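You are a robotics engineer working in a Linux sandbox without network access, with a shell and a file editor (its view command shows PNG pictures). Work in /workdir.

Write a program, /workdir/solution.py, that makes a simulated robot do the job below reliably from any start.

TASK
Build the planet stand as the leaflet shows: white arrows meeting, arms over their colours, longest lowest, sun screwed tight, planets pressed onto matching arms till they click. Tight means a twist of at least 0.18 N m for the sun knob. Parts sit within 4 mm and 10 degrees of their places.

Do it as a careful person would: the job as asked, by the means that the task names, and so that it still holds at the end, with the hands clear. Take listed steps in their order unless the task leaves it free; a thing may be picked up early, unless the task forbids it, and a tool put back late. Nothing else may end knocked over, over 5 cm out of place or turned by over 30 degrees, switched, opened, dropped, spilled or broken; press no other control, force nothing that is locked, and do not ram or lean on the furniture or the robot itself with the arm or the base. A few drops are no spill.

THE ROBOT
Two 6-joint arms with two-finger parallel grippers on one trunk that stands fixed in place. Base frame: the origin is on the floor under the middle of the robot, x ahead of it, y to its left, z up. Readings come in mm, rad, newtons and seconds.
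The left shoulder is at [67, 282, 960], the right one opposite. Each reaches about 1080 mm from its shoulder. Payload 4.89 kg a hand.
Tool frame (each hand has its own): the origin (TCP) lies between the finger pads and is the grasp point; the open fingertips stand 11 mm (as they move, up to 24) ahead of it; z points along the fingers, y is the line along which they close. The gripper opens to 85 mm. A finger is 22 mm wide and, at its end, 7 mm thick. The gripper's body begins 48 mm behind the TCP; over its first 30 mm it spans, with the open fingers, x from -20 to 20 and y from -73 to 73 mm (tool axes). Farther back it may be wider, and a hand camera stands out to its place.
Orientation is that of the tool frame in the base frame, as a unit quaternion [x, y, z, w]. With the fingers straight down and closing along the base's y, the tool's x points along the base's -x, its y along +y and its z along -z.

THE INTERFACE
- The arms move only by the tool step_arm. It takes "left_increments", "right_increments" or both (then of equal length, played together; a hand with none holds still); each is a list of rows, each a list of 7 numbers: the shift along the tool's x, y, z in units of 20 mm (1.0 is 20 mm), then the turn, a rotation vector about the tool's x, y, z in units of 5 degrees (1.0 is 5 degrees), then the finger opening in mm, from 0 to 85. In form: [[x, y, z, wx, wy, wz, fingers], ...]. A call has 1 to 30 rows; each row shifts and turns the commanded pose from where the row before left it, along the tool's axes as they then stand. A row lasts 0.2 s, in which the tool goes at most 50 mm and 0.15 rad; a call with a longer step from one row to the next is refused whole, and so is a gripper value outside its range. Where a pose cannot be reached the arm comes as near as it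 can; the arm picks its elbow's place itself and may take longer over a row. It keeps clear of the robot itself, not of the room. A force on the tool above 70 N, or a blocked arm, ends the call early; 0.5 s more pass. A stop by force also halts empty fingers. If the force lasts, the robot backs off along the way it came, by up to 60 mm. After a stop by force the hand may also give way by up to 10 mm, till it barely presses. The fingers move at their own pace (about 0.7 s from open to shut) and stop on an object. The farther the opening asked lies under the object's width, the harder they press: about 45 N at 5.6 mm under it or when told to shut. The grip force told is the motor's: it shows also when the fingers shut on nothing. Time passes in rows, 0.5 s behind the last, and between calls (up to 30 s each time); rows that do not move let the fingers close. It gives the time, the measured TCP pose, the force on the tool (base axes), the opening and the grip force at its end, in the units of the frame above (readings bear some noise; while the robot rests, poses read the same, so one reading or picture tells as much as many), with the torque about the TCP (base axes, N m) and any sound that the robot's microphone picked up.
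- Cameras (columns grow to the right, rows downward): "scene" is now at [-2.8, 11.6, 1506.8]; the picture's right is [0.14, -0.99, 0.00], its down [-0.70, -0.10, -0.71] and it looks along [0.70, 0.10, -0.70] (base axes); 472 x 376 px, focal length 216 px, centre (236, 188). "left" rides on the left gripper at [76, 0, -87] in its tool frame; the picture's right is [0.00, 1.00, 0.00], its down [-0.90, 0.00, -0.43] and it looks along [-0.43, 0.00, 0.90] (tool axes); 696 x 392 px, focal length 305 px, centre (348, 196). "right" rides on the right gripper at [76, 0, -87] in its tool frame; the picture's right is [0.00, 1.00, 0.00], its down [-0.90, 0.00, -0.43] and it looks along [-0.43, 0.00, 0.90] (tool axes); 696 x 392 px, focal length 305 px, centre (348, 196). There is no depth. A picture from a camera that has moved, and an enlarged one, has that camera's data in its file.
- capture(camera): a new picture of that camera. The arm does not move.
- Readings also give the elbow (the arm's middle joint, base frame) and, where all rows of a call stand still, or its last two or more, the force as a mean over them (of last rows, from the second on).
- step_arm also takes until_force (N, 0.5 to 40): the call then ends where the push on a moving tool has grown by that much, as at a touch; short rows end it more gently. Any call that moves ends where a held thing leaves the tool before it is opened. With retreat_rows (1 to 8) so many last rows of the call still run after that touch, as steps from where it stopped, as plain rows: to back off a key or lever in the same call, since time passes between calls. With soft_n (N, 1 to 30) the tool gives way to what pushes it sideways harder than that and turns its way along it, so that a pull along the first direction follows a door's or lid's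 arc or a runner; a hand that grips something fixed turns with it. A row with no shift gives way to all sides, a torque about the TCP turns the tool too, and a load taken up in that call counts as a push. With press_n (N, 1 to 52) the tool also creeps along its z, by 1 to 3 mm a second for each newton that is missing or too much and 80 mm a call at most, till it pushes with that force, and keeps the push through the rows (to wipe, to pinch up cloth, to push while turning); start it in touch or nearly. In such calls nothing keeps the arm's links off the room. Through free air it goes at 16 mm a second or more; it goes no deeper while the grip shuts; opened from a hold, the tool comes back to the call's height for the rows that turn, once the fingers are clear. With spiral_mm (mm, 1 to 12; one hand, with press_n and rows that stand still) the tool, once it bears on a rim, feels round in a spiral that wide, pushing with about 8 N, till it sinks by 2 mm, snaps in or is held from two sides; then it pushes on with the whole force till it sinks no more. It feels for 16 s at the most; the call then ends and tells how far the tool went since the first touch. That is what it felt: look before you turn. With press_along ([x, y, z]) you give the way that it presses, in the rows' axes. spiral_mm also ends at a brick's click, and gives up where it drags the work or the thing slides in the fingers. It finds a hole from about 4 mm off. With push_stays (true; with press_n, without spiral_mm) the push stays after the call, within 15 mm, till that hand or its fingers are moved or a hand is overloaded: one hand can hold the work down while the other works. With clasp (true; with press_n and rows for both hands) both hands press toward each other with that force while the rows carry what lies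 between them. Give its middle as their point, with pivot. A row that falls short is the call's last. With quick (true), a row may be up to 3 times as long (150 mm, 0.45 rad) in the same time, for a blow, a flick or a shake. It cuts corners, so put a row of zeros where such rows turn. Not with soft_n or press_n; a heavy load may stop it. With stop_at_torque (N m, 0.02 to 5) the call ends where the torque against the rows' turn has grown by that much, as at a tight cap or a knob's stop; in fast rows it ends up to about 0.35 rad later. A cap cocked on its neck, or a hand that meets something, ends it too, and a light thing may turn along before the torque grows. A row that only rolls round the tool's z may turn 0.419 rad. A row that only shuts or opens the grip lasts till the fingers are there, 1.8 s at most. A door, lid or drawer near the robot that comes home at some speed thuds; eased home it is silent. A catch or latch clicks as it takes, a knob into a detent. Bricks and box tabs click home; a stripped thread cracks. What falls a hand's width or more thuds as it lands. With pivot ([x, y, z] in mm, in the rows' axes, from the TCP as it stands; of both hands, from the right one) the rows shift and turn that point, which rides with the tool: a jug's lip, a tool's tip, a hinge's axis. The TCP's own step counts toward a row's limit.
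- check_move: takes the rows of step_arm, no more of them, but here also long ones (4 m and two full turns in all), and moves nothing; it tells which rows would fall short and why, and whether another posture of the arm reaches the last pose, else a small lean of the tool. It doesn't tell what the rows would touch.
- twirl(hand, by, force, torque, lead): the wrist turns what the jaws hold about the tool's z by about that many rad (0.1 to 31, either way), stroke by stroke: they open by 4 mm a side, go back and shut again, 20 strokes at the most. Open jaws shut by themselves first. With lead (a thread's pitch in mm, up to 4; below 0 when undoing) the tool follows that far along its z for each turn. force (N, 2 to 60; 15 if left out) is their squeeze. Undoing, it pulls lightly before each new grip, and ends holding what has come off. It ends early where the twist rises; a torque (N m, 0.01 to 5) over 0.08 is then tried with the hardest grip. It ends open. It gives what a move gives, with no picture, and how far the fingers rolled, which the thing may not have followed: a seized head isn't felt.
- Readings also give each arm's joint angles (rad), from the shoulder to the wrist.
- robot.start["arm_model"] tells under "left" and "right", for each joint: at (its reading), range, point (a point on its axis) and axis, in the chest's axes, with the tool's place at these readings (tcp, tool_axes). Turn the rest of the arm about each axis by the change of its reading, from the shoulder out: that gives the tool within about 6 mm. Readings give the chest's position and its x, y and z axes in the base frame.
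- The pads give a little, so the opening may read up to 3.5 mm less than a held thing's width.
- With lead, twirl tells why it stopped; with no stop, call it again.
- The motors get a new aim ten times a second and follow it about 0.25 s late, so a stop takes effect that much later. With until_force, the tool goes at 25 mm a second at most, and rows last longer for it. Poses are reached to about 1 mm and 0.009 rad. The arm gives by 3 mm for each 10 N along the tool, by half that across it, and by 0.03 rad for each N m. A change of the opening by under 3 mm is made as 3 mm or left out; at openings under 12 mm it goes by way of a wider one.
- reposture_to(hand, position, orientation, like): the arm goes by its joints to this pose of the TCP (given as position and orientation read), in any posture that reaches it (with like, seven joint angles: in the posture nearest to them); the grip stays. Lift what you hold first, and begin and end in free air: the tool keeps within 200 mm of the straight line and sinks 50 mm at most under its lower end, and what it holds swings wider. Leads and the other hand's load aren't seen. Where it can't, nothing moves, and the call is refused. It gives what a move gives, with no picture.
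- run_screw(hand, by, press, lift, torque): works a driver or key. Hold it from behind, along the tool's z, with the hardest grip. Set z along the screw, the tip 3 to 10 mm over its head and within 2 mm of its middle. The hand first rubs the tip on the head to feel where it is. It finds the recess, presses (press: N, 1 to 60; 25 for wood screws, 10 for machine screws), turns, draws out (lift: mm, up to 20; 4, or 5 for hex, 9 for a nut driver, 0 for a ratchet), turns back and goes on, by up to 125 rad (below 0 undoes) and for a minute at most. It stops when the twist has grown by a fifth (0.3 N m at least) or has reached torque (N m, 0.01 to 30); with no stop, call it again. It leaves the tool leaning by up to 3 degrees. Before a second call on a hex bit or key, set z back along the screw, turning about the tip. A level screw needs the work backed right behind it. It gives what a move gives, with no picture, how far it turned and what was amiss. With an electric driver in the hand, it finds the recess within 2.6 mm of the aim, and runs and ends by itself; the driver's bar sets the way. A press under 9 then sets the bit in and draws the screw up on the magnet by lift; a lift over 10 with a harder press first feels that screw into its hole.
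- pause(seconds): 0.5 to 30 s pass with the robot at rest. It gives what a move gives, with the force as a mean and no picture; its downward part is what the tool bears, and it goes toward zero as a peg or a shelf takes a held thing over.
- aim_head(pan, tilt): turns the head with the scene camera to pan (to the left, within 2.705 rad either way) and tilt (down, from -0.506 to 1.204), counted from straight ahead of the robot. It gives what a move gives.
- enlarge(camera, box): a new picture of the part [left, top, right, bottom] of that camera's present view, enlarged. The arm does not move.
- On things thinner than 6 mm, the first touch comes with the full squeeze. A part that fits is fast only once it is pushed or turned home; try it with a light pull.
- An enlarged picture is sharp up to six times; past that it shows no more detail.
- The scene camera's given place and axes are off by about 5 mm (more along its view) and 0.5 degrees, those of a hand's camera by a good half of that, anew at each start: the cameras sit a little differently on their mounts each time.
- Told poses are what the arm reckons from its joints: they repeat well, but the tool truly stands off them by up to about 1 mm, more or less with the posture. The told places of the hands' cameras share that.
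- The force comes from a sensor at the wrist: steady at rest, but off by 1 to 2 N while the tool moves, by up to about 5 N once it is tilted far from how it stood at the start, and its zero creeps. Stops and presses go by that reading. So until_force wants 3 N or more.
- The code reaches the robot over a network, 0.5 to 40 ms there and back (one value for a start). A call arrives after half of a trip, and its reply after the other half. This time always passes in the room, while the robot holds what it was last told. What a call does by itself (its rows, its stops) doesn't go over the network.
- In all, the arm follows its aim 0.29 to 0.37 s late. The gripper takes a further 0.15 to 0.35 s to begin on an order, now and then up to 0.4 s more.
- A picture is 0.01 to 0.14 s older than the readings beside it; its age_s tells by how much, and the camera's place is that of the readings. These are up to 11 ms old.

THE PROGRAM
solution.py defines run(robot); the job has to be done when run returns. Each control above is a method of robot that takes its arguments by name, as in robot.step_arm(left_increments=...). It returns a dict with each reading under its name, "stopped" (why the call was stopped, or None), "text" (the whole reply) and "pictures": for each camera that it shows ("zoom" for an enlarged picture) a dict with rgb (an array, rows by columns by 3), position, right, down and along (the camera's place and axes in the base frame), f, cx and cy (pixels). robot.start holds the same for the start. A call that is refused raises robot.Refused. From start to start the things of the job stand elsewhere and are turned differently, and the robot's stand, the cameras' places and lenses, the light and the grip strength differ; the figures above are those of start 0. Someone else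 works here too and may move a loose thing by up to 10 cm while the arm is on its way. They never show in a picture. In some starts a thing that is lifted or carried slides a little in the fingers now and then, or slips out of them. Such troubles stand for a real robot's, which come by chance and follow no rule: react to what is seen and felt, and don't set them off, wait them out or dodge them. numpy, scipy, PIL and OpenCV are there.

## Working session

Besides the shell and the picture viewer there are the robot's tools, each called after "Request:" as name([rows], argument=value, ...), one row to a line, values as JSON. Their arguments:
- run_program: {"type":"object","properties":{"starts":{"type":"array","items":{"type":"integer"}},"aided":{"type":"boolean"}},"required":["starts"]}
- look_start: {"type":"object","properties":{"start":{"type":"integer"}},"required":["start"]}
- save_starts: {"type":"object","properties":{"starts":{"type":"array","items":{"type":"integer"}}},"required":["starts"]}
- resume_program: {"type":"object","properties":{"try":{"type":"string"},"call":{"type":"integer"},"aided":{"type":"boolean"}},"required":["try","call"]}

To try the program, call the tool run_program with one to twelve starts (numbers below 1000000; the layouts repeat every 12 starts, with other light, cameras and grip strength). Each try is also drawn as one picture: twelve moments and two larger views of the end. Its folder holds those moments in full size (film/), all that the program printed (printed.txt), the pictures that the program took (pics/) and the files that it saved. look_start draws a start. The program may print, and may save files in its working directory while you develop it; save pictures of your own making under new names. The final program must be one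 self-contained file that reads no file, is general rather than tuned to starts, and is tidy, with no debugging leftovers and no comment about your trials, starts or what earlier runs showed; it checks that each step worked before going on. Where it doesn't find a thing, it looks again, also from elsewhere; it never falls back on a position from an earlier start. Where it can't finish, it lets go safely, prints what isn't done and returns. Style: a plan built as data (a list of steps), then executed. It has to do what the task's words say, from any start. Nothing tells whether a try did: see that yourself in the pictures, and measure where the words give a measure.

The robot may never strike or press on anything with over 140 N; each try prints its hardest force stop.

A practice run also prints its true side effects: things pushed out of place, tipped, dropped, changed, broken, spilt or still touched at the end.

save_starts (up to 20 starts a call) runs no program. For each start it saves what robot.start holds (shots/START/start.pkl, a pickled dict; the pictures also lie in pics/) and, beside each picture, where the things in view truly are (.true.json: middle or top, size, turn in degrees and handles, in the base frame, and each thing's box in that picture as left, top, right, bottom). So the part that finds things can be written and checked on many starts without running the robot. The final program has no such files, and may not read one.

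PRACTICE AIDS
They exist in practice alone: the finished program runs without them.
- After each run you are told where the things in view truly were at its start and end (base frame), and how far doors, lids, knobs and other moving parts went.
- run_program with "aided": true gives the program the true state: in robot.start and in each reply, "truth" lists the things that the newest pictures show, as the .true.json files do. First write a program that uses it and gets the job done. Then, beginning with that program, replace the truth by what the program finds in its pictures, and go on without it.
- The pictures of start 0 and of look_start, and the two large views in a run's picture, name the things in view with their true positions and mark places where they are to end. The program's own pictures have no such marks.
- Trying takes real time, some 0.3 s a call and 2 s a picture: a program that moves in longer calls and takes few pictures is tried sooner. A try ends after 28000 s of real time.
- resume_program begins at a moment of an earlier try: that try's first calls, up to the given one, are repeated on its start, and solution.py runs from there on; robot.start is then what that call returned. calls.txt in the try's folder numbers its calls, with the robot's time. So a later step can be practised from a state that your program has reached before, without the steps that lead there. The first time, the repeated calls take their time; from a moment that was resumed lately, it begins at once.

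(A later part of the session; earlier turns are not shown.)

```bash
cd /workdir && cat src/h_plan.py
```

```text
# --------------------------------------------------------------------------
# Choosing grasps, viewpoints and routes
# --------------------------------------------------------------------------

PLAY = 10.0
HOVER = 16.0
SLACK = 2.5
DETOURS = ((0, 0), (100, 0), (150, 0), (150, 0.25), (210, 0), (210, 0.25), (260, 0.15), (210, 0.6), (300, 0.4), (300, 1))


@dataclass(eq=False)
class Grasp:
    """The tool's pose in a part's frame.  Grasps of one style differ only by a turn about its axis."""
    pose: np.ndarray
    style: tuple
    cost: float


@lru_cache(maxsize=None)
def ring_grasps(width):
    """The pads' lowest corners take the hub's sides, so that the post passes in front of the hand."""
    grasps = []
    for azimuth, lean, roll in product(span(0, 350, 10), (0, 10, 20, 26, 31, 36, 42, 50, 60, 70), (0, 180)):
        axes = leaning(azimuth, lean, roll)
        corner = np.interp(lean, (0, 23, 42, 70), (11, 3, 3, -3)) * heading(azimuth) - 4 * UP
        to_corner = fingertip(width) * axes[:, 2] + 11 * axes[:, 0] * np.sign(axes[:, 0] @ heading(azimuth))
        grasps.append(Grasp(frame(corner - to_corner, axes), (lean, roll), ((lean - 28) / 25) ** 2))
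    return grasps


@lru_cache(maxsize=None)
def knob_grasps(width):
    """The ends of the pads take the ball."""
    grasps = []
    for azimuth, lean, roll, twist in product(span(0, 345, 15), span(10, 150, 10), (0, 180), (0, -15, 15, -30, 30)):
        axes = leaning(azimuth, lean, roll + twist)
        middle = np.array([0, 0, fingertip(width) - 0.28 * width])
        cost = ((lean - 50) / 40) ** 2 + (twist / 40) ** 2
        grasps.append(Grasp(frame(-axes @ middle, axes), (lean, roll + twist), cost))
    return grasps


def grasps_from_above(part, lift=0.0):
    """The grasps that suit the part as it lies, made shallower by the lift."""
    grasps = knob_grasps(part.width) if part.knob else ring_grasps(part.width)
    upward = part.pose[2, :3]
    return [replace(grasp, pose=shifted(grasp.pose, lift * upward)) if lift else grasp for grasp in grasps
            if upward @ grasp.pose[:3, 2] < -0.45 and abs(upward @ grasp.pose[:3, 1]) < 0.3]


def gaps(hand, pose, obstacles, shut, opened):
    """For each obstacle, its distance from the fingers and from the rest of the hand and arm."""
    fingers, palm = (body.at(pose) for body in make_hand(round(shut), round(opened)))
    links = hand.arm.links(pose)
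    rows = []
    for obstacle in obstacles:
        distances = obstacle.distance(np.vstack([links, pose[:3, 3]]))
        near = [gap_between(body, obstacle) if distances[-1] < reach else reach
                for body, reach in ((fingers, 90), (palm, 260))]
        rows.append((near[0], min(near[1], distances[:-1].min() - LINK_RADIUS)))
    return np.array(rows)


def clearance(hand, pose, obstacles, opening):
    """How far the hand, its arm and its load are from everything."""
    least = gaps(hand, pose, obstacles, opening, opening).min()
    if hand.held is None:
        return least
    load = hand.held.at(pose @ hand.held.pose)
    return min(least, *(gap_between(load, obstacle) for obstacle in obstacles))


def awkwardness(hand, pose, part, obstacles, slack=0.0):
    """The cost of having the hand on a part in this pose: infinite where it cannot be."""
    strain = hand.arm.strain(pose, slack) + hand.arm.strain(raised(pose, 40), slack) / 2
    if strain == np.inf:
        return strain
    rest = Body("rest", part.solids[1:], part.pose) if part.solids[1:] else None
    fingers, palm = gaps(hand, pose, obstacles + ([rest] if rest else []), part.width, part.width + PLAY).T
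    if fingers.min() < -slack or palm.min() < 3 - slack:
        return np.inf
    return strain + 2 * np.exp(-fingers / 2.5).sum() + 3 * np.exp(-palm / 6).sum()


def cheapest(options, surcharge, effort):
    """Adds a surcharge that is slow to reckon to the cheaper of the options (cost, ...); lists them by the sum."""
    found = []
    for cost, *rest in sorted(options, key=lambda option: option[0]):
        if cost == np.inf or len(found) == effort:
            break
        cost += surcharge(*rest)
        if cost < np.inf:
            found.append((cost, *rest))
    return sorted(found, key=lambda option: option[0])


def placing(hand, grasp, goal, obstacles, effort=5, slack=0.0):
    """The cost and the tool's pose for bringing a part to its goal; a knob's collar must be in the camera's view."""
    if goal.knob and unit(carry(grasp, CAMERA_MOUNT[:3, 3]))[2] > 0.6:
        return np.inf, None
    poses = [goal.pose @ level((0, 0, 0), spin) @ grasp for spin in ([0] if goal.keyed else span(0, 345, 15))]
    options = [(hand.arm.strain(raised(pose, goal.way + HOVER), slack), pose) for pose in poses]
    found = cheapest(options, lambda pose: awkwardness(hand, pose, goal, obstacles, slack), effort)
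    return found[0] if found else (np.inf, None)


def placing_pose(hand, goal, obstacles):
    """The tool's pose for placing the part as it is held, or None; a ring may be let go just short of its seat."""
    short = 0.0 if goal.knob else SLACK
    pose = placing(hand, inverse(hand.held.pose), goal.at(raised(goal.pose, short)), obstacles, 12, SLACK)[1]
    return None if pose is None else raised(pose, -short)


def placing_costs(goal, obstacles):
    """A function that gives, and remembers, the cost of placing the part with a hand and grasp."""
    known = {}

    def cost(hand, grasp):
        key = (hand, grasp if goal.keyed else grasp.style)
        if key not in known:
            known[key] = placing(hand, grasp.pose, goal, obstacles)[0]
        return known[key]
    return cost


def reaching(hand, part, grasp):
    """The cost of reaching a part, which grows on the other arm's side."""
    over = -np.sign(hand.arm.shoulder[1]) * part.place[1]
    return np.inf if over > 330 else max(over, 0) / 300 + hand.arm.strain(part.pose @ grasp)


def no_cost(hand, grasp):
    return 0.0


def choose_grasp(part, hands, obstacles, shunned, onward=no_cost, lift=0.0):
    """The cost, hand and grasp that are best for picking the part up, given the cost of going on with it.

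    Closing the fingers along a shunned direction costs extra.
    """
    def surcharge(hand, grasp):
        cost = onward(hand, grasp)
        return cost if cost == np.inf else cost + awkwardness(hand, part.pose @ grasp.pose, part, obstacles)

    def dislike(grasp):
        return 3 * sum(abs(direction @ part.pose[:3, :3] @ grasp.pose[:3, 1]) > 0.92 for direction in shunned)

    options = [(grasp.cost + dislike(grasp) + reaching(hand, part, grasp.pose), hand, grasp)
               for hand in hands for grasp in grasps_from_above(part, lift)]
    return (cheapest(options, surcharge, 40) or [(np.inf, None, None)])[0]


def resting_poses(hand, bench):
    """The held part, level or as it was picked up, turned every way on clear places of the tray; each with its cost."""
    others = [body for body in bench.obstacles() if body not in (bench.table, bench.tray)]
    axes = (hand.picked_at @ hand.held.pose)[:3, :3]
    part = hand.held.at(frame(axes=axes if hand.held.knob else turn(swing(axes[:, 2], UP)) @ axes))
    fingers = make_hand(round(part.width), round(part.width))[0].at(part.pose @ inverse(hand.held.pose))
    height = -min(part.points()[:, 2].min(), fingers.points()[:, 2].min() + 1)
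    places = carry(bench.tray.pose, grid(span(-360, 360, 30), span(-130, 130, 26), height))
    for yaw in span(0, 340, 20):
        laid = turned(part.pose, yaw * UP)
        points = places[:, None] + carry(laid, part.skin[::len(part.skin) // 40])
        room = np.min([body.distance(points).min(1) for body in others], axis=0)
        inside = bench.tray.distance(points * (1, 1, 0) + (bench.floor - 4) * UP).max(1) < -3.9
        for place, free in zip(places[inside & (room > 12)], room[inside & (room > 12)]):
            yield 3 * np.exp(-free / 20) + abs(place[0] - bench.tray.place[0] + 40) / 200, part.at(shifted(laid, place))


def laying_pose(hand, hands, bench, onward):
    """The tool's pose for laying the held part where a hand can go on with it, or anywhere clear, or where it was."""
    grasp, obstacles = inverse(hand.held.pose), bench.obstacles()
    options = [(cost + reaching(hand, laid, grasp), laid) for cost, laid in resting_poses(hand, bench)]
    options = [option for option in options if option[0] < np.inf]
    if not options:
        return hand.picked_at
    sequels = cheapest([(next_grasp.cost, taker, next_grasp) for taker in hands
                        for next_grasp in grasps_from_above(options[0][1])], onward, 60)[:12:2]
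    relays = [(cost + later + 2 * reaching(taker, laid, next_grasp.pose), laid, taker, next_grasp.pose)
              for cost, laid in options for later, taker, next_grasp in sequels]

    def laying(laid):
        return awkwardness(hand, laid.pose @ grasp, laid, obstacles, 2 * SLACK)

    def relaying(laid, taker, next_grasp):
        cost = laying(laid)
        return cost if cost == np.inf else cost + awkwardness(taker, laid.pose @ next_grasp, laid, obstacles)

    found = cheapest(sorted(relays, key=lambda relay: relay[0])[:600], relaying, 20) or cheapest(options, laying, 10)
    return found[0][1].pose @ grasp if found else hand.picked_at


def viewpoint(hand, point, obstacles, screens, distance, shunned=()):
    """A free pose from which the hand's camera sees the point obliquely, past the screens and not along shunned rays."""
    options, now = [], hand.arm.posture(hand.pose)[0]
    for far, azimuth, lean, roll in product((1, 1.25, 1.6), span(0, 330, 30), (0, 15, 30, 45), span(0, 315, 45)):
        axes = leaning(azimuth, lean, roll)
        ray = axes @ CAMERA_MOUNT[:3, 2]
        if 0.72 < -ray[2] < 0.95 and all(ray @ other < 0.93 for other in shunned):
            pose = frame(point - far * distance * ray - axes @ CAMERA_MOUNT[:3, 3], axes)
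            turning = np.linalg.norm(hand.arm.posture(pose)[0] - now)
            options.append((hand.arm.strain(pose) + 2 * far + ray[2] + lean / 60 + turning / 400, pose, ray))
    for cost, pose, ray in sorted(options, key=lambda option: option[0]):
        line = point - np.outer(span(35, distance, 5), ray)
        if cost < np.inf and min(body.distance(line).min() for body in screens) > 15 \
                and clearance(hand, pose, obstacles, WIDE_OPEN) > 25:
            return pose
    return None


def sighting_poses(hand, above, tip, obstacles, screens):
    """Two free poses near the one above a tip from which the camera sees it past the held part, the nearer last."""
    aside = unit(above[:3, 1] * (1, 1, 0))
    stub = np.vstack([tip + around(4.5, -depth, 8) for depth in (0, 4, 8, 12)])
    carried = [*make_hand(round(hand.width), round(hand.width)), hand.held]
    options = []
    for offset in product((0, -22, 22, -50, 50, -105, 105), (0, -25, 25), (0, 15, 40)):
        pose = shifted(above, offset @ np.array([np.cross(aside, UP), aside, UP]))
        local = carry(inverse(pose @ CAMERA_MOUNT), stub)
        shown = np.all(abs(local[:, :2]) * HAND_FOCAL < local[:, 2:] * (HAND_PICTURE / 2 - 12), axis=1)
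        shown &= ~hidden(stub, carry(pose, CAMERA_MOUNT[:3, 3]), [body.at(pose @ body.pose) for body in carried] + screens)
        if shown.mean() > 0.4:
            options.append((np.linalg.norm(offset) / 200 - shown.mean() + hand.arm.strain(pose, SLACK) / 5, pose))
    poses = []
    for cost, pose in sorted(options, key=lambda option: option[0]):
        if cost < np.inf and len(poses) < 2 and all(np.linalg.norm(pose - other) > 35 for other in poses) \
                and clearance(hand, pose, obstacles, hand.width) > 6:
            poses.append(pose)
    return sorted(poses, key=lambda pose: -np.linalg.norm(pose - above))


def free_round(hand, pose, sun, obstacles):
    """Whether the hand has room to be in this pose on its way round the sun."""
    return hand.arm.strain(pose) + hand.arm.strain(raised(pose, 40)) / 2 < 1.1 \
        and gaps(hand, pose, obstacles, sun.width, sun.width + PLAY).min() > 6


def free_turn(hand, sun, way, obstacles):
    """By how many degrees, up to 60, the hand can go round the sun this way (1 is counter-clockwise)."""
    return next((angle - 10 for angle in span(10, 60, 10)
                 if not free_round(hand, turned(hand.pose, way * angle * UP, sun.place), sun, obstacles)), 60.0)


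def widest_sweep(hand, sun, obstacles):
    """The longest free way round the sun in degrees, and the tool's pose at its clockwise end."""
    sweeps = []
    for (lean, roll), grasp in {grasp.style: grasp for grasp in knob_grasps(sun.width)}.items():
        if 30 <= lean <= 80 and roll in (0, 180):
            poses = [level(sun.place, spin) @ grasp.pose for spin in span(0, 350, 10)]
            free = [free_round(hand, pose, sun, obstacles) for pose in poses] * 2
            sweeps += [(10.0 * (free[first:first + 25] + [False]).index(False) - 10, pose)
                       for first, pose in enumerate(poses)]
    return max(sweeps, key=lambda sweep: sweep[0])


def ways(hand, target, floor):
    """Ways to the target, as corner poses: on low for a share of the way, with or without turning, then up and over."""
    start, home = hand.pose, np.array([600, 0.4 * hand.arm.shoulder[1], 0])
    start_pan, end_pan = (hand.arm.posture(pose)[0][0] for pose in (start, target))

    def lifted(pose, height, back):
        return shifted(pose, max(floor + height - pose[2, 3], 0) * UP + back * (home - pose[:3, 3]) * (1, 1, 0))

    for share, (model, pan) in product((0, 0.35, 0.6), ((start, start_pan), (target, end_pan))):
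        low = frame(start[:3, 3] + share * (target - start)[:3, 3] * (1, 1, 0),
                    turn((start_pan + share * (end_pan - start_pan) - pan) * UP) @ model[:3, :3])
        for detour in DETOURS:
            for rise in (lifted(low, *detour), low)[:1 + (detour[0] > 0)]:
                yield start, low, rise, lifted(target, *detour), target


def route(hand, target, bench):
    """Poses that lead to the target through free air, in short steps if it is narrow.

    A part is carried slowly, and as low and as far from the table's front edge as there is room for.
    """
    ends, opening, obstacles = (hand.pose, target), max(hand.opening, hand.width), bench.obstacles()
    end_gaps = [clearance(hand, pose, obstacles, opening) for pose in ends]
    known = {}

    def free(pose, margin):
        if pose.tobytes() not in known:
            known[pose.tobytes()] = clearance(hand, pose, obstacles, opening) if hand.arm.strain(pose, 4) < np.inf else -99
        needed = min(margin, *(min(0.7 * gap, gap - 1) + 0.15 * np.linalg.norm(pose[:3, 3] - end[:3, 3])
                               + 0.1 * np.linalg.norm(turn_between(pose, end)) for gap, end in zip(end_gaps, ends)))
        return known[pose.tobytes()] > needed

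    def cost(poses):
        x, _, z = np.transpose([pose[:3, 3] for pose in poses])
        hazard = np.maximum(z - bench.floor - 70, 0) + np.maximum(bench.tray.place[0] - 90 - x, 0)
        return len(poses) + (hand.held is not None) * hazard.sum() / 15

    for margin, step in ((15, 30 if hand.held is None else 20), (4, 12)):
        options = [[pose for start, end in zip(corners, corners[1:]) if not np.allclose(start, end)
                    for pose in hand.arm.blend(start, end, step)] for corners in ways(hand, target, bench.floor)]
        for poses in sorted(options, key=cost):
            order = sorted(range(len(poses)), key=lambda index: (poses[index].tobytes() not in known, index % 4))
            if all(free(poses[index], margin) for index in order):
                return poses
    return None
```

```bash
cd /workdir && cat src/i_work.py
```

```text
# --------------------------------------------------------------------------
# Finding, fetching and setting down
# --------------------------------------------------------------------------

GOOD_FIT, SURE_FIT = 0.45, 0.65


def extent(part):
    return np.ptp(part.skin, axis=0).max()


def middle_of(part):
    return carry(part.pose, (part.skin.min(0) + part.skin.max(0)) / 2)


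def close_ups(hand, part):
    """An enlarged picture of a knob or a ring's hub, and for a long part the whole picture too."""
    if part.knob:
        return [hand.look(middle_of(part), extent(part) + 22)]
    return [hand.look(part.place, part.width + 24)] + ([hand.look()] if part.keyed else [])


class Worker:
    """The two hands, of which one is busy while the other is parked, and what is known of the bench.

    failed_grips holds the directions along which the fingers have closed in vain during this step.
    """

    def __init__(self, robot, parts):
        self.robot = robot
        self.hands = [Hand(robot, side) for side in ("left", "right")]
        self.bench = Bench()
        self.wanted = list(parts)
        self.scene_correction = np.eye(4)
        self.busy = None
        self.failed_grips = []

    # Moving

    def parking(self, hand):
        return frame((400, np.sign(hand.arm.shoulder[1]) * 410, self.bench.floor + 340 if self.bench.tray else 1090),
                     DOWN)

    def travel(self, hand, target):
        if self.busy not in (None, hand):
            self.park()
        self.busy = hand
        if np.linalg.norm(hand.pose[:3, 3] - target[:3, 3]) < 3 and np.linalg.norm(turn_between(hand.pose, target)) < 2:
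            return
        poses = route(hand, target, self.bench)
        if poses is None and hand.arm.strain(raised(hand.pose, 40), 4) < np.inf:
            hand.shift(40 * UP, until_force=8)
            poses = route(hand, target, self.bench)
        if poses is None:
            raise Trouble("no free way for the arm")
        stopped = hand.follow(poses)
        hand.check_grip()
        if stopped or np.linalg.norm(hand.pose[:3, 3] - target[:3, 3]) > 20:
            raise Trouble("the arm did not get there")
        hand.settle(target, 2.5)

    def park(self):
        if self.busy is not None:
            self.travel(self.busy, self.parking(self.busy))
            self.busy = None

    def go_and_look(self, point, distance, subject=(), shunned=()):
        """Takes a hand to where it sees the point, hidden by nothing but the subject; returns that hand."""
        obstacles = self.bench.obstacles()
        screens = [body for body in obstacles if all(body.pose is not part.pose for part in subject)]
        for hand in sorted(self.hands, key=lambda hand: np.linalg.norm(point - hand.arm.shoulder)):
            pose = viewpoint(hand, point, obstacles, screens, distance, shunned)
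            if pose is not None:
                self.travel(hand, pose)
                hand.grip(WIDE_OPEN)
                return hand
        raise Trouble("no place to look from")

    # Finding

    def get_ready(self):
        """Parks the hands, checks the cameras and finds what is on the table."""
        bench = self.bench
        for hand in self.hands:
            hand.follow(hand.arm.blend(hand.pose, self.parking(hand)))
            hand.rest()
            hand.calibrate()
        for pan, tilt in ((0.05, 0.74), (0.35, 0.74), (-0.25, 0.74), (0.05, 0.9), (0.05, 0.6)):
            self.robot.aim_head(pan=pan, tilt=tilt)
            first = survey_picture(self.robot, np.eye(4))
            seen = spot_base(first, (875, 0, USUAL_TABLE_HEIGHT + BASE_HEIGHT), (325, 500))
            if seen is not None:
                break
        else:
            raise Trouble("the base is not to be seen")
        bench.base = seen
        bench.find_fixtures(first, seen)
        if not self.measure_base():
            raise Trouble("the base cannot be made out")
        self.park()
        view = survey_picture(self.robot, np.eye(4))
        shift = bench.base.place - fit_stand(bench.base, [view], (9, 9, 9, 0, 0, 0))[0].place
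        first.pose = view.pose = shifted(view.told, shift)
        self.scene_correction = inverse(view.told) @ view.pose
        bench.find_fixtures(first, seen.at(level((*(seen.place + shift)[:2], bench.base.place[2]))))
        bench.loose = bench.spot_parts(view, self.wanted)

    def measure_base(self):
        """Measures the base from close by; tells whether that worked."""
        bench, shunned = self.bench, []
        for _ in range(4):
            hand = self.go_and_look(bench.base.place + 60 * UP, 260, bench.stand(), shunned)
            wide = hand.look()
            shunned.append(wide.pose[:3, 2])
            base = spot_base(wide, bench.base.place, (130, 130))
            if base is None:
                continue
            rings = [part.at(base.pose @ inverse(bench.base.pose) @ part.pose) for part in bench.built]
            views = [wide, *(hand.look(carry(base.pose, point), size)
                             for point, size in (((0, 0, HEX_HEIGHT), 50), ((0, 80, 0), 70)))]
            base, share = fit_stand(base, views, (2, 2, 2, 0, 0, 1), rings)
            if share > GOOD_FIT and arrow_contrast(base, views[2]) > 0.5:
                bench.move_base(base)
                return True
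        return False

    def survey(self):
        """Looks the table over with the scene camera."""
        self.park()
        self.bench.loose = self.bench.spot_parts(survey_picture(self.robot, self.scene_correction), self.wanted)

    def search_round(self, name):
        """Looks for a part with the hands' cameras, place by place."""
        bench = self.bench
        part = next(part for part in self.wanted if part.name == name)
        for place in ((0, -190, 0), (0, 110, 0), (250, -60, 0), (-250, -60, 0), (470, 0, 0), (-470, 0, 0)):
            with suppress(Trouble):
                hand = self.go_and_look(carry(bench.tray.pose, place), 330, [bench.base, *bench.stand(), *bench.loose])
                found = bench.spot_parts(hand.look(), [part], bench.loose)
                bench.loose += found
                if found:
                    yield

    def searches(self, name):
        """Looks ever more thoroughly for a part, pausing whenever there may be something new."""
        yield
        for _ in range(2):
            self.survey()
            yield
        yield from self.search_round(name)
        self.bench.phantoms = []

    def easiest(self, name):
        """The loose part of this name that has most room round it, or None."""
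        def room(part):
            return min(body.distance(part.place[None])[0] for body in (self.bench.base, *self.bench.loose)
                       if body is not part)
        return max((part for part in self.bench.loose if part.name == name), key=room, default=None)

    def locate(self, part):
        """Measures a loose part from close by; None if it is not there."""
        bench, shunned = self.bench, []
        for _ in range(3):
            hand = self.go_and_look(middle_of(part) if part.keyed else part.place, 200, [part], shunned)
            wide = hand.look()
            spotted = bench.look_round(wide, part)
            guess = spotted or part
            close = hand.look(middle_of(guess) if guess.keyed else guess.place, extent(guess) + 36)
            others = [other for other in bench.loose if other is not part and other.distance(guess.place[None])[0] < 60]
            seen, share = fit_lying(guess, close, bench.levels(guess), others)
            if share > (GOOD_FIT if spotted else SURE_FIT):
                bench.update(part, seen)
                return seen
            if shunned and not spotted:
                break
            shunned.append(wide.pose[:3, 2])
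        bench.update(part, None)
        bench.phantoms.append(part)
        return None

    def find(self, name):
        for _ in self.searches(name):
            part = self.easiest(name)
            part = part and self.locate(part)
            if part is not None:
                return part
        raise Trouble(f"the {name} is not to be found")

    def inspect(self, goal):
        """Looks whether a part that is not lying about sits on its post or peg."""
        bench = self.bench
        bench.perched = []
        hand = self.go_and_look(goal.place + goal.way / 2 * UP, 230, bench.stand())
        view = hand.look(goal.place + goal.way / 2 * UP, goal.way + goal.width + 30)
        fits = [fit(goal.at(raised(goal.pose, height)), [view], (1, 1, 2, 3, 3, 2 * goal.keyed), bench.stand())
                for height in span(0, goal.way, 5)]
        seen, share = max(fits, key=lambda found: found[1] * (found[0].place[2] > goal.place[2] - 3))
        if share > SURE_FIT and np.linalg.norm(seen.place[:2] - goal.place[:2]) < 4:
            bench.perched = [seen]

    def surroundings(self, part):
        """All but the part, with what it lies on lowered till it just bears it."""
        supports = self.bench.supports()
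        sunk = np.clip(min(gap_between(part, support) for support in supports), -5, 0)
        return [body.at(raised(body.pose, sunk)) if body in supports else body for body in self.bench.obstacles(part)]

    # Holding

    def close_in(self, hand, part, grasp):
        """Lowers the open fingers round a part; returns it as seen from just above."""
        hand.opening = part.width + PLAY
        self.travel(hand, raised(part.pose @ grasp, 40))
        flat = not part.knob and tilt_of(part.pose) < 1
        spread = (1.5, 1.5, 0.15, 0.1, 0.1, part.keyed) if flat else (1.5, 1.5, 1.5, 2, 2, part.keyed)
        seen, share = fit(part, close_ups(hand, part), spread, self.bench.built + [self.bench.post])
        if share < GOOD_FIT or np.linalg.norm(seen.place - part.place) > 6:
            raise Trouble(f"the {part.name} has moved")
        target = shifted(part.pose @ grasp, seen.place - part.place)
        hand.settle(raised(target, 14), 1.0)
        if hand.move(target, 4, until_force=5):
            if hand.pose[2, 3] > target[2, 3] + 2.5:
                raise Trouble(f"the fingers met something at the {part.name}")
            hand.shift(0.8 * UP)
        return seen

    def take_hold(self, hand, part, grasp):
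        self.failed_grips.append((part.pose @ grasp.pose)[:3, 1])
        seen = self.close_in(hand, part, grasp.pose)
        hand.grip(SHUT)
        hand.held, hand.picked_at = seen.at(inverse(hand.pose) @ seen.pose), hand.pose
        hand.held.pose[1, 3] = 0
        self.bench.update(part, None)
        self.bench.perched = []
        hand.check_grip()
        self.failed_grips.pop()

    def pick_up(self, hand, part, grasp):
        self.take_hold(hand, part, grasp)
        hand.shift(40 * UP, 10)
        self.check_hold(hand)

    def check_hold(self, hand):
        """Measures how the part sits in the fingers; a small change has the benefit of the doubt."""
        hand.check_grip()
        load = hand.load
        views = close_ups(hand, load)
        best, least = None, GOOD_FIT
        for spread in ((1, 1, 0.3, 0.4, 0.4, 1) if load.keyed else (1, 1, 1, 4, 4, 0),
                       (2, 2, 2, 5, 5, 3 * load.keyed), (4, 4, 4, 12, 12, 5 * load.keyed)):
            if least < 0.9:
                seen, share = fit(load, views, spread, self.bench.stand())
                if share > least:
                    best, least = seen, share + 0.08
        if best is None:
            raise Trouble(f"the {load.name} is not properly in the hand")
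        hand.held = best.at(CAMERA_MOUNT @ inverse(views[0].told) @ best.pose)

    def let_go(self, hand, rise=40):
        part = hand.load
        hand.held = None
        hand.grip(part.width + PLAY)
        hand.shift(rise * UP)
        return part

    def set_down(self, hand, goal):
        """Lays the held part on the tray; the goal's own part is placed and turned to suit the way there."""
        onward = placing_costs(goal, self.bench.obstacles()) if hand.held.name == goal.name else no_cost
        target = laying_pose(hand, self.hands, self.bench, onward)
        self.travel(hand, raised(target, 30))
        hand.move(raised(target, -8), 5, until_force=4)
        hand.check_grip()
        self.bench.update(None, self.let_go(hand))

    def put_back(self, hand):
        """Lowers the held part till it touches, if possible where it was taken, and lets go."""
        with suppress(Trouble):
            self.travel(hand, raised(hand.picked_at, 40))
        if hand.held is not None:
            hand.shift((self.bench.floor - hand.load.place[2]) * UP, 8, until_force=4)
            self.let_go(hand)

    def lay_aside(self, part, goal):
        """Takes a part in any grasp, however shallow, and lays it on a clear place; tells whether there was a grasp."""
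        obstacles = self.surroundings(part)
        for lift in (0, 2, 3.5):
            _, hand, grasp = choose_grasp(part, self.hands, obstacles, self.failed_grips, lift=lift)
            if hand is not None:
                self.pick_up(hand, part, grasp)
                self.set_down(hand, goal)
                return True
        return False

    def make_room(self, part, goal):
        """Lays aside the nearest of the part's neighbours that can be grasped."""
        others = [other for other in self.bench.loose if other is not part and gap_between(other, part) < 30]
        for other in sorted(others, key=lambda other: gap_between(other, part)):
            other = self.locate(other) if other in self.bench.loose else None
            if other is not None and self.lay_aside(other, goal):
                return
        raise Trouble(f"the {part.name} cannot be grasped where it lies")

    def fetch(self, goal):
        """Takes the part in a grasp that will do for its goal, laying it down on the way if need be."""
        for relays in range(5):
            part = self.find(goal.name)
            obstacles = self.surroundings(part)
            cost, hand, grasp = choose_grasp(part, self.hands, obstacles, self.failed_grips,
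                                             placing_costs(goal, obstacles))
            if cost < 9 + 3 * relays:
                self.pick_up(hand, part, grasp)
                if placing_pose(hand, goal, self.bench.obstacles()) is not None:
                    return hand
                self.set_down(hand, goal)
            elif not self.lay_aside(part, goal):
                self.make_room(part, goal)
        raise Trouble(f"no grasp takes the {goal.name} to its place")

    def take_perched(self, goal):
        """Takes hold of the part that sits on its post or peg."""
        part = self.bench.perched[0]
        obstacles = self.bench.obstacles(part)

        def onward(hand, grasp):
            return awkwardness(hand, shifted(part.pose, goal.place - part.place) @ grasp.pose, goal, obstacles)

        _, hand, grasp = choose_grasp(part, self.hands, obstacles, self.failed_grips, onward)
        if hand is None:
            raise Trouble(f"the {part.name} cannot be grasped where it sits")
        self.take_hold(hand, part, grasp)
        return hand
```

```bash
cd /workdir && cat src/j_steps.py; cat dev/hooks.py dev/build.py dev/l.sh dev/case.py dev/ld.py
```

```text
# --------------------------------------------------------------------------
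# Putting parts in place
# --------------------------------------------------------------------------

GIVE = np.array([0.15, 0.15, 0.35])
CLICK_FORCES = (14, 19, 24, 30)
SNUG_TWIST, TIGHT_TWIST, TWIST_NOISE = 0.12, 0.2, 0.07
FIRM_STROKES = (30.0, 14.0, 22.0)


def above(hand, goal):
    """How far the held part is above its goal."""
    return hand.load.place[2] - goal.place[2]


def tool_for(hand, goal):
    """The tool's pose with which the held part would be at its goal."""
    load = hand.load
    axes = goal.pose[:3, :3] if goal.keyed else turn(swing(load.pose[:3, 2], goal.pose[:3, 2])) @ load.pose[:3, :3]
    return frame(goal.place, axes) @ inverse(hand.held.pose)


def ease(hand):
    """Gives way to what pushes the hand."""
    hand.shift(GIVE * (hand.feel() - hand.zero))


def line_up(worker, hand, goal, holder_name):
    """Brings the held part over the post or peg that is to take it; returns the goal as measured from there."""
    bench = worker.bench
    holder = next(body for body in bench.stand() if body.name == holder_name)
    pose = placing_pose(hand, goal, bench.obstacles())
    if pose is None:
        raise Trouble(f"the {goal.name} cannot be put in place as it is held")
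    tip = goal.place + (goal.way - goal.depth) * UP
    screens, views = [part for part in bench.built if part is not holder], []
    for stop in sighting_poses(hand, raised(pose, goal.way + HOVER), tip, bench.obstacles(), screens):
        worker.travel(hand, stop)
        views.append(hand.look(tip - 4 * UP, 44))
        views[-1].blockers.append(hand.load)
    spread = (1.2, 1.2, 0.5, 0, 0, 0) if holder_name == "post" else (0.8, 0.8, 1, 0, 1, 2.5)
    seen, share = fit(holder, views, spread, screens)
    if share < GOOD_FIT:
        raise Trouble(f"the {holder.name} is not where it should be")
    shift = carry(seen.pose @ inverse(holder.pose), tip) - tip
    goal = goal.at(shifted(goal.pose, shift))
    worker.travel(hand, raised(shifted(pose, shift), goal.way + HOVER))
    worker.check_hold(hand)
    if placing_pose(hand, goal, bench.obstacles()) is None:
        raise Trouble(f"the {goal.name} has slid in the fingers")
    hand.settle(raised(tool_for(hand, goal), goal.way + 4), 0.4)
    return goal


def slide_to(worker, hand, goal, height):
    """Moves a part along its post to a height above its goal; where it binds, eases and levels it."""
    way = np.sign(height - above(hand, goal) + 1e-6) if height else -1
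    for _ in range(8):
        hand.shift((height - above(hand, goal) + 3 * way) * UP, 5, until_force=6)
        hand.check_grip()
        if way * (height - above(hand, goal)) < 3 + SLACK:
            return
        ease(hand)
        worker.check_hold(hand)
        hand.move(tool_for(hand, goal.at(frame(hand.load.place, goal.pose[:3, :3]))))
    raise Trouble(f"the {goal.name} binds")


def slide_on(worker, hand, goal):
    """Takes a ring down the post till it bears on what is below."""
    hand.zero = hand.feel()
    slide_to(worker, hand, goal, 0)
    if above(hand, goal) < -6:
        raise Trouble(f"the {goal.name} has gone down past its place")
    worker.let_go(hand, goal.way + 25)


def lower_knob(hand, goal):
    """Lowers a knob till it bears inside its bore, feeling round for the bore if the tip misses it."""
    hand.zero = hand.feel()
    hand.shift(-(above(hand, goal) + 2) * UP, 2, until_force=4)
    hand.press(5)
    if above(hand, goal) > goal.way - 2:
        hand.press(6, 3, spiral_mm=4)
    hand.check_grip()
    if above(hand, goal) > goal.way - 2:
        raise Trouble(f"the {goal.name} does not find its seat")


def is_fast(hand):
    """Tries the held part with a light pull."""
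    start = hand.pose[2, 3]
    hand.shift(6.5 * UP, 2)
    hand.check_grip()
    if hand.pose[2, 3] > start + 1.5:
        return False
    hand.shift(-4 * UP)
    return True


def press_on(worker, hand, goal):
    """Presses a planet onto its peg, harder and harder till it clicks."""
    hand.heard = ""
    lower_knob(hand, goal)
    for force in CLICK_FORCES:
        if "snap" not in hand.heard:
            hand.press(force, 6)
    hand.check_grip()
    ease(hand)
    if "snap" not in hand.heard and not is_fast(hand):
        raise Trouble(f"the {goal.name} has not clicked")
    worker.let_go(hand)


def go_round(hand, pose, axis, first, last):
    """Takes the tool round an upright axis from one angle to another, both counted from the pose."""
    angles = np.linspace(first, last, int(abs(last - first) / 8) + 2)
    hand.follow([turned(pose, angle * UP, axis) for angle in angles[1:]])


def catch_thread(hand, goal, obstacles):
    """Sets the sun on the post and turns it till the thread holds it."""
    go_round(hand, hand.pose, goal.place, 0, free_turn(hand, goal, 1, obstacles))
    hand.settle(raised(tool_for(hand, goal), goal.way + 3), 0.4)
    lower_knob(hand, goal)
    go_round(hand, hand.pose, hand.load.place, 0, -free_turn(hand, goal, -1, obstacles))
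    if not is_fast(hand):
        raise Trouble("the thread has not caught the sun")


def stroke(hand, end, sun, angle, squeeze):
    """Goes back with open fingers and turns the sun clockwise by the angle; returns the twist that it then took."""
    go_round(hand, end, sun.place, 0, angle)
    hand.settle(turned(end, angle * UP, sun.place), 1.0)
    if hand.squeeze > IDLE_SQUEEZE:
        raise Trouble("the sun has moved")
    hand.grip(max(sun.width - squeeze, SHUT))
    if not hand.pinches(sun):
        raise Trouble("the sun is not between the fingers")
    go_round(hand, end, sun.place, angle, 0)
    twist = hand.twist(sun.place)
    hand.grip(sun.width + PLAY)
    return twist - hand.twist(sun.place)


def is_tight(twists):
    """Whether the last firm stroke and another took enough twist beyond doubt, or many did so on the whole."""
    sure = [twist > TIGHT_TWIST + TWIST_NOISE for twist in twists]
    return sum(sure) > 1 and sure[-1] or len(twists) > 8 and min(np.mean(twists), twists[-1]) > TIGHT_TWIST


def screw_on(worker, hand, goal):
    """Runs the sun down in long, light strokes and tightens it in short, firm ones, which the hand's give limits."""
    bench = worker.bench
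    obstacles = bench.obstacles()
    snug = above(hand, goal) < goal.way and is_fast(hand)
    if not snug:
        catch_thread(hand, goal, obstacles)
    sun = goal.at(level(worker.let_go(hand).place))
    bench.perched = [sun]
    sweep, end = widest_sweep(hand, sun, obstacles)
    if sweep < max(FIRM_STROKES):
        raise Trouble("no room to turn the sun")
    sun = worker.close_in(hand, sun, inverse(sun.pose) @ end)
    end, height, twists = hand.pose, sun.place[2] - goal.place[2], []
    while not is_tight(twists):
        if height < -4:
            raise Trouble("the sun does not get tight")
        angle = FIRM_STROKES[len(twists) % len(FIRM_STROKES)] if snug else sweep
        twist = stroke(hand, end, sun, angle, 4 + 2 * len(twists))
        twists = twists + [twist] if snug else []
        snug = twist > SNUG_TWIST * (1 - snug / 2) or height < -1.5
        drop = THREAD_PITCH * angle / 360
        end, height = raised(end, -drop if height > 0 else 0), height - drop
    hand.shift(40 * UP)
    bench.perched = []


# --------------------------------------------------------------------------
# The plan
# --------------------------------------------------------------------------

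ATTEMPTS = 6
FARTHEST_FIRST = ("orange", "green", "grey", "red", "blue")


@dataclass
class Step:
    """A part, posed in the base's frame, what takes it, and how it is put there."""
    part: Part
    holder: str
    put: Callable


def make_plan():
    def placed(part, place, way, yaw=0.0):
        return replace(part, pose=level(place, yaw), way=way)

    def ring(part, underside, yaw=0.0):
        return Step(placed(part, (underside + part.depth) * UP, POST_HEIGHT - underside, yaw), "post", slide_on)

    plan, planets = [ring(make_dial(), 0)], {}
    for index, colour in enumerate(sorted(ARM_LENGTHS, key=ARM_LENGTHS.get, reverse=True)):
        arm = ring(make_arm(colour), 13 + 20 * index, SECTORS[colour])
        plan += [arm, ring(make_spacer(), 23 + 20 * index)]
        planet = make_planet(colour)
        place = carry(arm.part.pose, (ARM_LENGTHS[colour], 0, BOSS_TOP + planet.depth))
        planets[colour] = Step(placed(planet, place, PEG_TOP - BOSS_TOP), arm.part.name, press_on)
    sun = make_sun()
    plan.append(Step(placed(sun, (HEX_HEIGHT + sun.depth) * UP, POST_HEIGHT - HEX_HEIGHT), "post", screw_on))
    return plan + [planets[colour] for colour in FARTHEST_FIRST]


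def get_clear(worker, hand, goal):
    """Lifts the hand out of the work, and lays down what it still holds."""
    hand.rest(3)
    with suppress(Trouble):
        hand.check_grip()
    on_axis = hand.held is not None and np.linalg.norm(hand.load.place[:2] - goal.place[:2]) < 12
    if on_axis and above(hand, goal) < goal.way + 8:
        try:
            slide_to(worker, hand, goal, goal.way + HOVER)
        except Trouble:
            hand.held = None
    if hand.held is None and hand.squeeze > IDLE_SQUEEZE:
        hand.grip(min(hand.width + PLAY, WIDE_OPEN))
    hand.shift(np.clip(worker.bench.floor + 230 - hand.pose[2, 3], 0, 160 if on_axis else 50) * UP, until_force=12)
    if hand.held is not None:
        with suppress(Trouble):
            worker.check_hold(hand)
    if hand.held is not None:
        worker.set_down(hand, goal)


def recover(worker, goal):
    """After a trouble: leaves the busy hand empty and clear of the work."""
    hand = worker.busy
    if hand is None:
        return
    for _ in range(3):
        with suppress(Trouble):
            get_clear(worker, hand, goal)
            return
    worker.put_back(hand)


def take_stock(worker, step):
    """Before a new attempt: measures the base again and looks whether a lost part is on its post or peg."""
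    bench, name = worker.bench, step.part.name
    worker.measure_base()
    if sum(part.name == name for part in bench.loose) < sum(part.name == name for part in worker.wanted):
        worker.inspect(step.part.at(bench.base.pose @ step.part.pose))


def carry_out(worker, step):
    """Tries a step till it is done; tells whether it is."""
    bench = worker.bench
    bench.perched, worker.failed_grips = [], []
    for attempt in range(ATTEMPTS):
        try:
            if attempt:
                take_stock(worker, step)
            goal = step.part.at(bench.base.pose @ step.part.pose)
            if bench.perched:
                step.put(worker, worker.take_perched(goal), goal)
            else:
                hand = worker.fetch(goal)
                step.put(worker, hand, line_up(worker, hand, goal, step.holder))
            bench.built.append(goal)
            worker.wanted.remove(step.part)
            return True
        except Trouble as trouble:
            print(f"{step.part.name}: {trouble}")
        recover(worker, step.part.at(bench.base.pose @ step.part.pose))
    return False


def run(robot):
    plan = make_plan()
    worker = Worker(robot, [step.part for step in plan])
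    try:
        worker.get_ready()
        for step in plan:
            if not carry_out(worker, step) and step.holder == "post":
                break
        worker.park()
    except Trouble as trouble:
        print(trouble)
    print("Not done: " + ", ".join(part.name for part in worker.wanted) if worker.wanted else "The stand is built.")


# ===== development hooks =====
import pickle, io, base64, time as _time, traceback, builtins, os, sys
np.set_printoptions(precision=2, suppress=True, linewidth=200)
_LOG = open("log.txt", "w") if not globals().get("OFFLINE") else sys.stdout
_S = {"n": 0, "fit": 0, "t": 0}
def log(*a):
    _LOG.write(" ".join(map(str, a)) + "\n"); _LOG.flush()
def print(*a):
    log(f"## [{_S['n']}]", *a); builtins.print(f"[{_S['n']} {_S['t']:.0f}s]", *a)
class _Robot:
    def __init__(s, r): s._r = r; s.start = r.start; s.Refused = r.Refused
    def __getattr__(s, name):
        f = getattr(s._r, name)
        def call(**k):
            if name == "step_arm" and CONFIG.get("drops"):
                names = [fr.name for fr in traceback.extract_stack()]; rng = _S.setdefault("rng", np.random.default_rng(int(abs(sum(s.start["right_position"])) * 10) + CONFIG.get("seed", 0)))
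                if "pick_up" in names: _S["fresh"] = True
                elif "travel" in names and _S.pop("fresh", False):
                    rows = k.get("left_increments") or k.get("right_increments")
                    if rows[0][6] == 0 and len(rows) > 6 and rng.random() < CONFIG["drops"]:
                        i = rng.integers(0, min(len(rows) - 5, 16)); del rows[i + 7:]; log("   TEST DROP at row", i)
                        for row in rows[i:i + 5]: row[6] = _S["w"] + 14
                        rows += [[0] * 7] * 3
            r = f(**k); _S["n"] += 1; _S["t"] = r.get("time_s", _S["t"])
            if name in ("capture", "enlarge", "aim_head"): return r
            if not globals().get("OFFLINE"):
                with open("ft.txt", "a") as g:
                    for q in ("left", "right"): g.write(" ".join(map(str, [_S["n"], r["time_s"], int(q == "right"), *r[q + "_position"], *r[q + "_orientation"], *r[q + "_contact_force"], *r[q + "_ft_torque"], r[q + "_width"]])) + "\n")
            h = k.get("hand") or ("left" if "left_increments" in k else "right")
            rows = k.get(h + "_increments", []); _S["w"] = r[h + "_width"]
            known = ("stopped", "text", "time_s", "pictures", "truth", "chest position", "chest axes", "head pan, tilt")
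            extra = {a: b for a, b in r.items() if a not in known and not a.startswith(("left", "right", "stopped"))}
            who = "<".join(fr.name for fr in traceback.extract_stack()[-2:-7:-1] if fr.name not in ("send", "follow", "move", "carry_out", "run", "<module>", "wrapped_"))
            log(f"{_S['n']} {r['time_s']:.0f}s {h[0]} {who} n={len(rows)}", {a: b for a, b in k.items() if "increments" not in a and a != "press_along"} or "", *r[h + "_position"], "F", *r[h + "_contact_force"], "T", *r[h + "_ft_torque"], "w", r[h + "_width"], r[h + "_grasp_force"], (r["stopped"] or "").replace("the force on the tool changed by as much as was asked", "FORCE")[:70].split(";")[0], extra or "")
            return r
        return call
def _over(view, bodies, others=()):
    im = np.ascontiguousarray(view.rgb[:, :, ::-1].astype(np.uint8))
    for b in bodies:
        for q in visible_edges(b, view, others)[1]: cv2.circle(im, tuple(np.round(q * 16).astype(int)), 8, (0, 255, 0), -1, cv2.LINE_AA, 4)
    return im
class _P(pickle.Pickler):
    def persistent_id(s, o):
        if isinstance(o, _Robot): return "ROBOT"
        if isinstance(o, type) and globals().get(o.__name__) is o and o.__name__ not in ("Rotation",): return o.__name__
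    def reducer_override(s, o):
        if isinstance(o, View): return _view, ({k: (v.astype(np.uint8) if k == "rgb" else v) for k, v in vars(o).items() if k != "tones"},)
        return NotImplemented
_view = dict
def _dump(o, f):
    with open(f, "wb") as g: _P(g).dump(o)
def _load(data, robot=None):
    u = pickle.Unpickler(io.BytesIO(data)); u.persistent_load = lambda n: robot if n == "ROBOT" else globals()[n]
    return u.load()
def _shown(fn):
    def wrapped_(body, views, *a, **k):
        depth = _S.get("depth", 0); _S["depth"] = depth + 1
        try: res = fn(body, views, *a, **k)
        finally: _S["depth"] = depth
        if depth == 0 and not globals().get("OFFLINE"):
            b, q = res; _S["fit"] += 1; who = traceback.extract_stack()[-2].name
            log(f"   fit{_S['fit']} {who} {b.name} q={q:.2f} at", b.place, "d", b.place - body.place, "rot", turn_between(body.pose, b.pose), f"tilt {tilt_of(b.pose):.1f} yaw {bearing(b.pose[:3, 0]):.1f}")
            os.makedirs("fits", exist_ok=True); others = a[-1] if a and isinstance(a[-1], list) else ()
            cv2.imwrite(f"fits/{_S['fit']:03d}_{who}_{b.name.replace(' ', '_')}.jpg", _over(views[0] if isinstance(views, list) else views, [b], others))
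            if b.name != "tray": _dump((fn.__name__, body, views, a, res), f"fits/{_S['fit']:03d}.pkl")
        return res
    return wrapped_
fit, fit_lying, fit_stand = _shown(fit), _shown(fit_lying), _shown(fit_stand)
_choose = choose_grasp
def choose_grasp(part, offers, obstacles, *a, **k):
    t = _time.process_time(); r = _choose(part, offers, obstacles, *a, **k)
    log("   grasp", part.name, round(r[0], 2), r[1] and r[1].side, r[2] and tuple(map(int, r[2].style)), f"{_time.process_time() - t:.1f}s"); return r
_spot = Bench.spot_parts
def _spot_parts(s, view, parts, *a):
    r = _spot(s, view, parts, *a); log("   spotted", len(r), "of", len(parts), "missing", [p.name for p in parts if sum(q.name == p.name for q in r) < sum(q.name == p.name for q in parts)])
    if not globals().get("OFFLINE"):
        cv2.imwrite(f"survey{_S['n']}.jpg", _over(view, [*r, s.base, s.tray, *[b for b in s.room if b.name != 'wall']])); _dump((s, view, parts), f"survey{_S['n']}.pkl")
    return r
Bench.spot_parts = _spot_parts
_round = Bench.look_round
def _look_round(s, view, part):
    if not globals().get("OFFLINE"): _dump((s, view, part), f"round{_S['n']}.pkl")
    return _round(s, view, part)
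Bench.look_round = _look_round
_stroke = stroke
def stroke(*a):
    r = _stroke(*a); log(f"   stroke {a[3]:.0f} sq {a[4]} twist {r:.2f}"); return r
_slide = slide_to
def slide_to(worker, hand, goal, height):
    _slide(worker, hand, goal, height); log("   slid", goal.name, hand.load.place - goal.place)
_carry_out, _run, _plan = carry_out, run, make_plan
def carry_out(worker, step):
    k = [i for i, s in enumerate(_S["plan"]) if s is step][0]
    log(f"==== step {k} {step.part.name} call {_S['n']} time {_S['t']}"); _dump((worker, _S["n"], [s.part for s in _S["plan"]]), f"state{k}.pkl")
    if CONFIG.get("steps") is not None and k not in CONFIG["steps"]: return True
    return _carry_out(worker, step)
_ready = Worker.get_ready
def _get_ready(s):
    _ready(s); log("   base", s.bench.base.place, round(bearing(s.bench.base.pose[:3, 0]), 1), "tray", s.bench.tray.place, [b.name for b in s.bench.room])
Worker.get_ready = _get_ready
def make_plan():
    _S["plan"] = _plan(); return _S["plan"]
def run(robot):
    robot = _Robot(robot)
    try:
        if "state" in CONFIG:
            worker, _S["n"], parts = _load(base64.b64decode(CONFIG["state"]), robot); plan = make_plan()
            worker.wanted = [s.part for s, p in zip(plan, parts) if p in worker.wanted]
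            new = {s.part.name: s.part for s in plan}
            worker.bench.loose = [new[p.name].at(p.pose) for p in worker.bench.loose]
            worker.bench.built = [replace(new[p.name], pose=p.pose, way=p.way) for p in worker.bench.built]
            worker.bench.base = make_base().at(worker.bench.base.pose)
            robot.start = {**robot.start, "arm_model": pickle.loads(base64.b64decode(CONFIG["model"])), "chest position": [0, 0, 960]}; fresh = Worker(robot, [])
            for o, f in ((worker, fresh), (worker.bench, fresh.bench), *zip(worker.hands, fresh.hands)):
                for a, b in vars(f).items(): vars(o).setdefault(a, b)
            if "script" in CONFIG: exec(CONFIG["script"], dict(globals(), worker=worker, plan=plan, robot=robot)); return
            for step in plan[CONFIG["from"]:]:
                if not carry_out(worker, step): break
            worker.park()
        else: _run(robot)
    except SystemExit: pass
    except Exception: log(traceback.format_exc()); print('CRASH', traceback.format_exc()[-100:])
    log("==== end", _S["n"], _S["t"])
import sys,glob,base64,argparse,pickle,io,re
p=argparse.ArgumentParser(); p.add_argument('--final',action='store_true'); p.add_argument('--steps'); p.add_argument('--resume',nargs=2); p.add_argument('--script'); p.add_argument('--drops',type=float); a=p.parse_args()
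src=''.join(open(f).read() for f in sorted(glob.glob('/workdir/src/*.py')))
if not a.final:
    C={}
    if a.drops: C['drops']=a.drops
    if a.steps: C['steps']=eval('['+a.steps+']')
    if a.resume:
        run,k=a.resume; C['state']=base64.b64encode(open(f'/workdir/runs/{run}/state{k}.pkl','rb').read()).decode(); C['from']=int(k) if k.isdigit() else 0
        C['model']=base64.b64encode(pickle.dumps(pickle.load(open('/workdir/shots/0/start.pkl','rb'))['arm_model'])).decode()
        print([l for l in open(f'/workdir/runs/{run}/log.txt') if l.startswith(f'==== step {k} ')])
    if a.script: C['script']=open(a.script).read()
    src+=f'\n\nCONFIG={C!r}\n'+open('/workdir/dev/hooks.py').read()
compile(src,'solution.py','exec'); open('/workdir/solution.py','w').write(src); print(len(src.splitlines()),'lines')
#!/bin/bash
# l.sh START [from-step [to-step]] : log of the latest run that has one
f=$(ls runs/*_start$1/log.txt | tail -1); echo $f
if [ -z "$2" ]; then cut -c1-${W:-210} $f; else sed -n "/^==== step $2 /,/^==== step ${3:-99} /p" $f | cut -c1-${W:-210}; fi
import sys,glob,collections; sys.path.insert(0,'/workdir/dev')
from ld import *
def case(s,k,fitn,run='027'):
    R=f'/workdir/runs/{run}_start{s}/'
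    w,n,parts=load(R+f'state{k}.pkl'); res=load(R+f'fits/{fitn:03d}.pkl')[4][0]
    b=w.bench; old=min((p for p in b.loose if p.name==res.name),key=lambda p:np.linalg.norm(p.place-res.place)); b.update(old,res)
    return w,res,parts[k].at(b.base.pose@parts[k].pose)
if __name__=='__main__':
  for s,k,f in ((6,13,136),(9,13,132),(7,14,156),(5,6,77)):
    w,part,goal=case(s,k,f); obs=w.surroundings(part); print(s,part.name,part.place,'tray',w.bench.tray.place,[(b.name,b.place) for b in w.bench.room])
    c=collections.Counter(); best=[]
    for h in w.hands:
        for g in grasps_from_above(part):
            if reaching(h,part,g.pose)==np.inf: c['reach']+=1; continue
            pose=part.pose@g.pose
            if h.arm.strain(raised(pose,40))==np.inf: c['reach40']+=1; continue
            o=obs+([Body('rest',part.solids[1:],part.pose)] if part.solids[1:] else [])
            G=gaps(h,pose,o,part.width,part.width+PLAY)-[0,3]; i=np.unravel_index(G.argmin(),G.shape); c[o[i[0]].name,int(i[1])]+=1; best.append((round(G.min(),1),o[i[0]].name,int(i[1]),g.style))
    print(c,sorted(best)[::-1][:4])
from dims import *
import io
from PIL import Image
def load(f):
    u=pickle.Unpickler(open(f,'rb')); u.persistent_load=lambda n: None if n=='ROBOT' else globals()[n]
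    return u.load()
def asview(d):
    v=View.__new__(View); v.blockers=[]; v.__dict__.update(d); v.rgb=v.rgb.astype(np.float32)
    logs=np.log(cv2.GaussianBlur(v.rgb,(0,0),.8)+25); v.tones=logs@np.array([[0.33,1.5,0],[0.33,-1.5,1.2],[0.33,0,-1.2]],np.float32); return v
def picview(f,corr=np.eye(4)):
    d=json.load(open(f[:-4]+'.json')); d['rgb']=np.array(Image.open(f).convert('RGB')); return View(d,corr)
np.set_printoptions(precision=2,suppress=True,linewidth=200)
```

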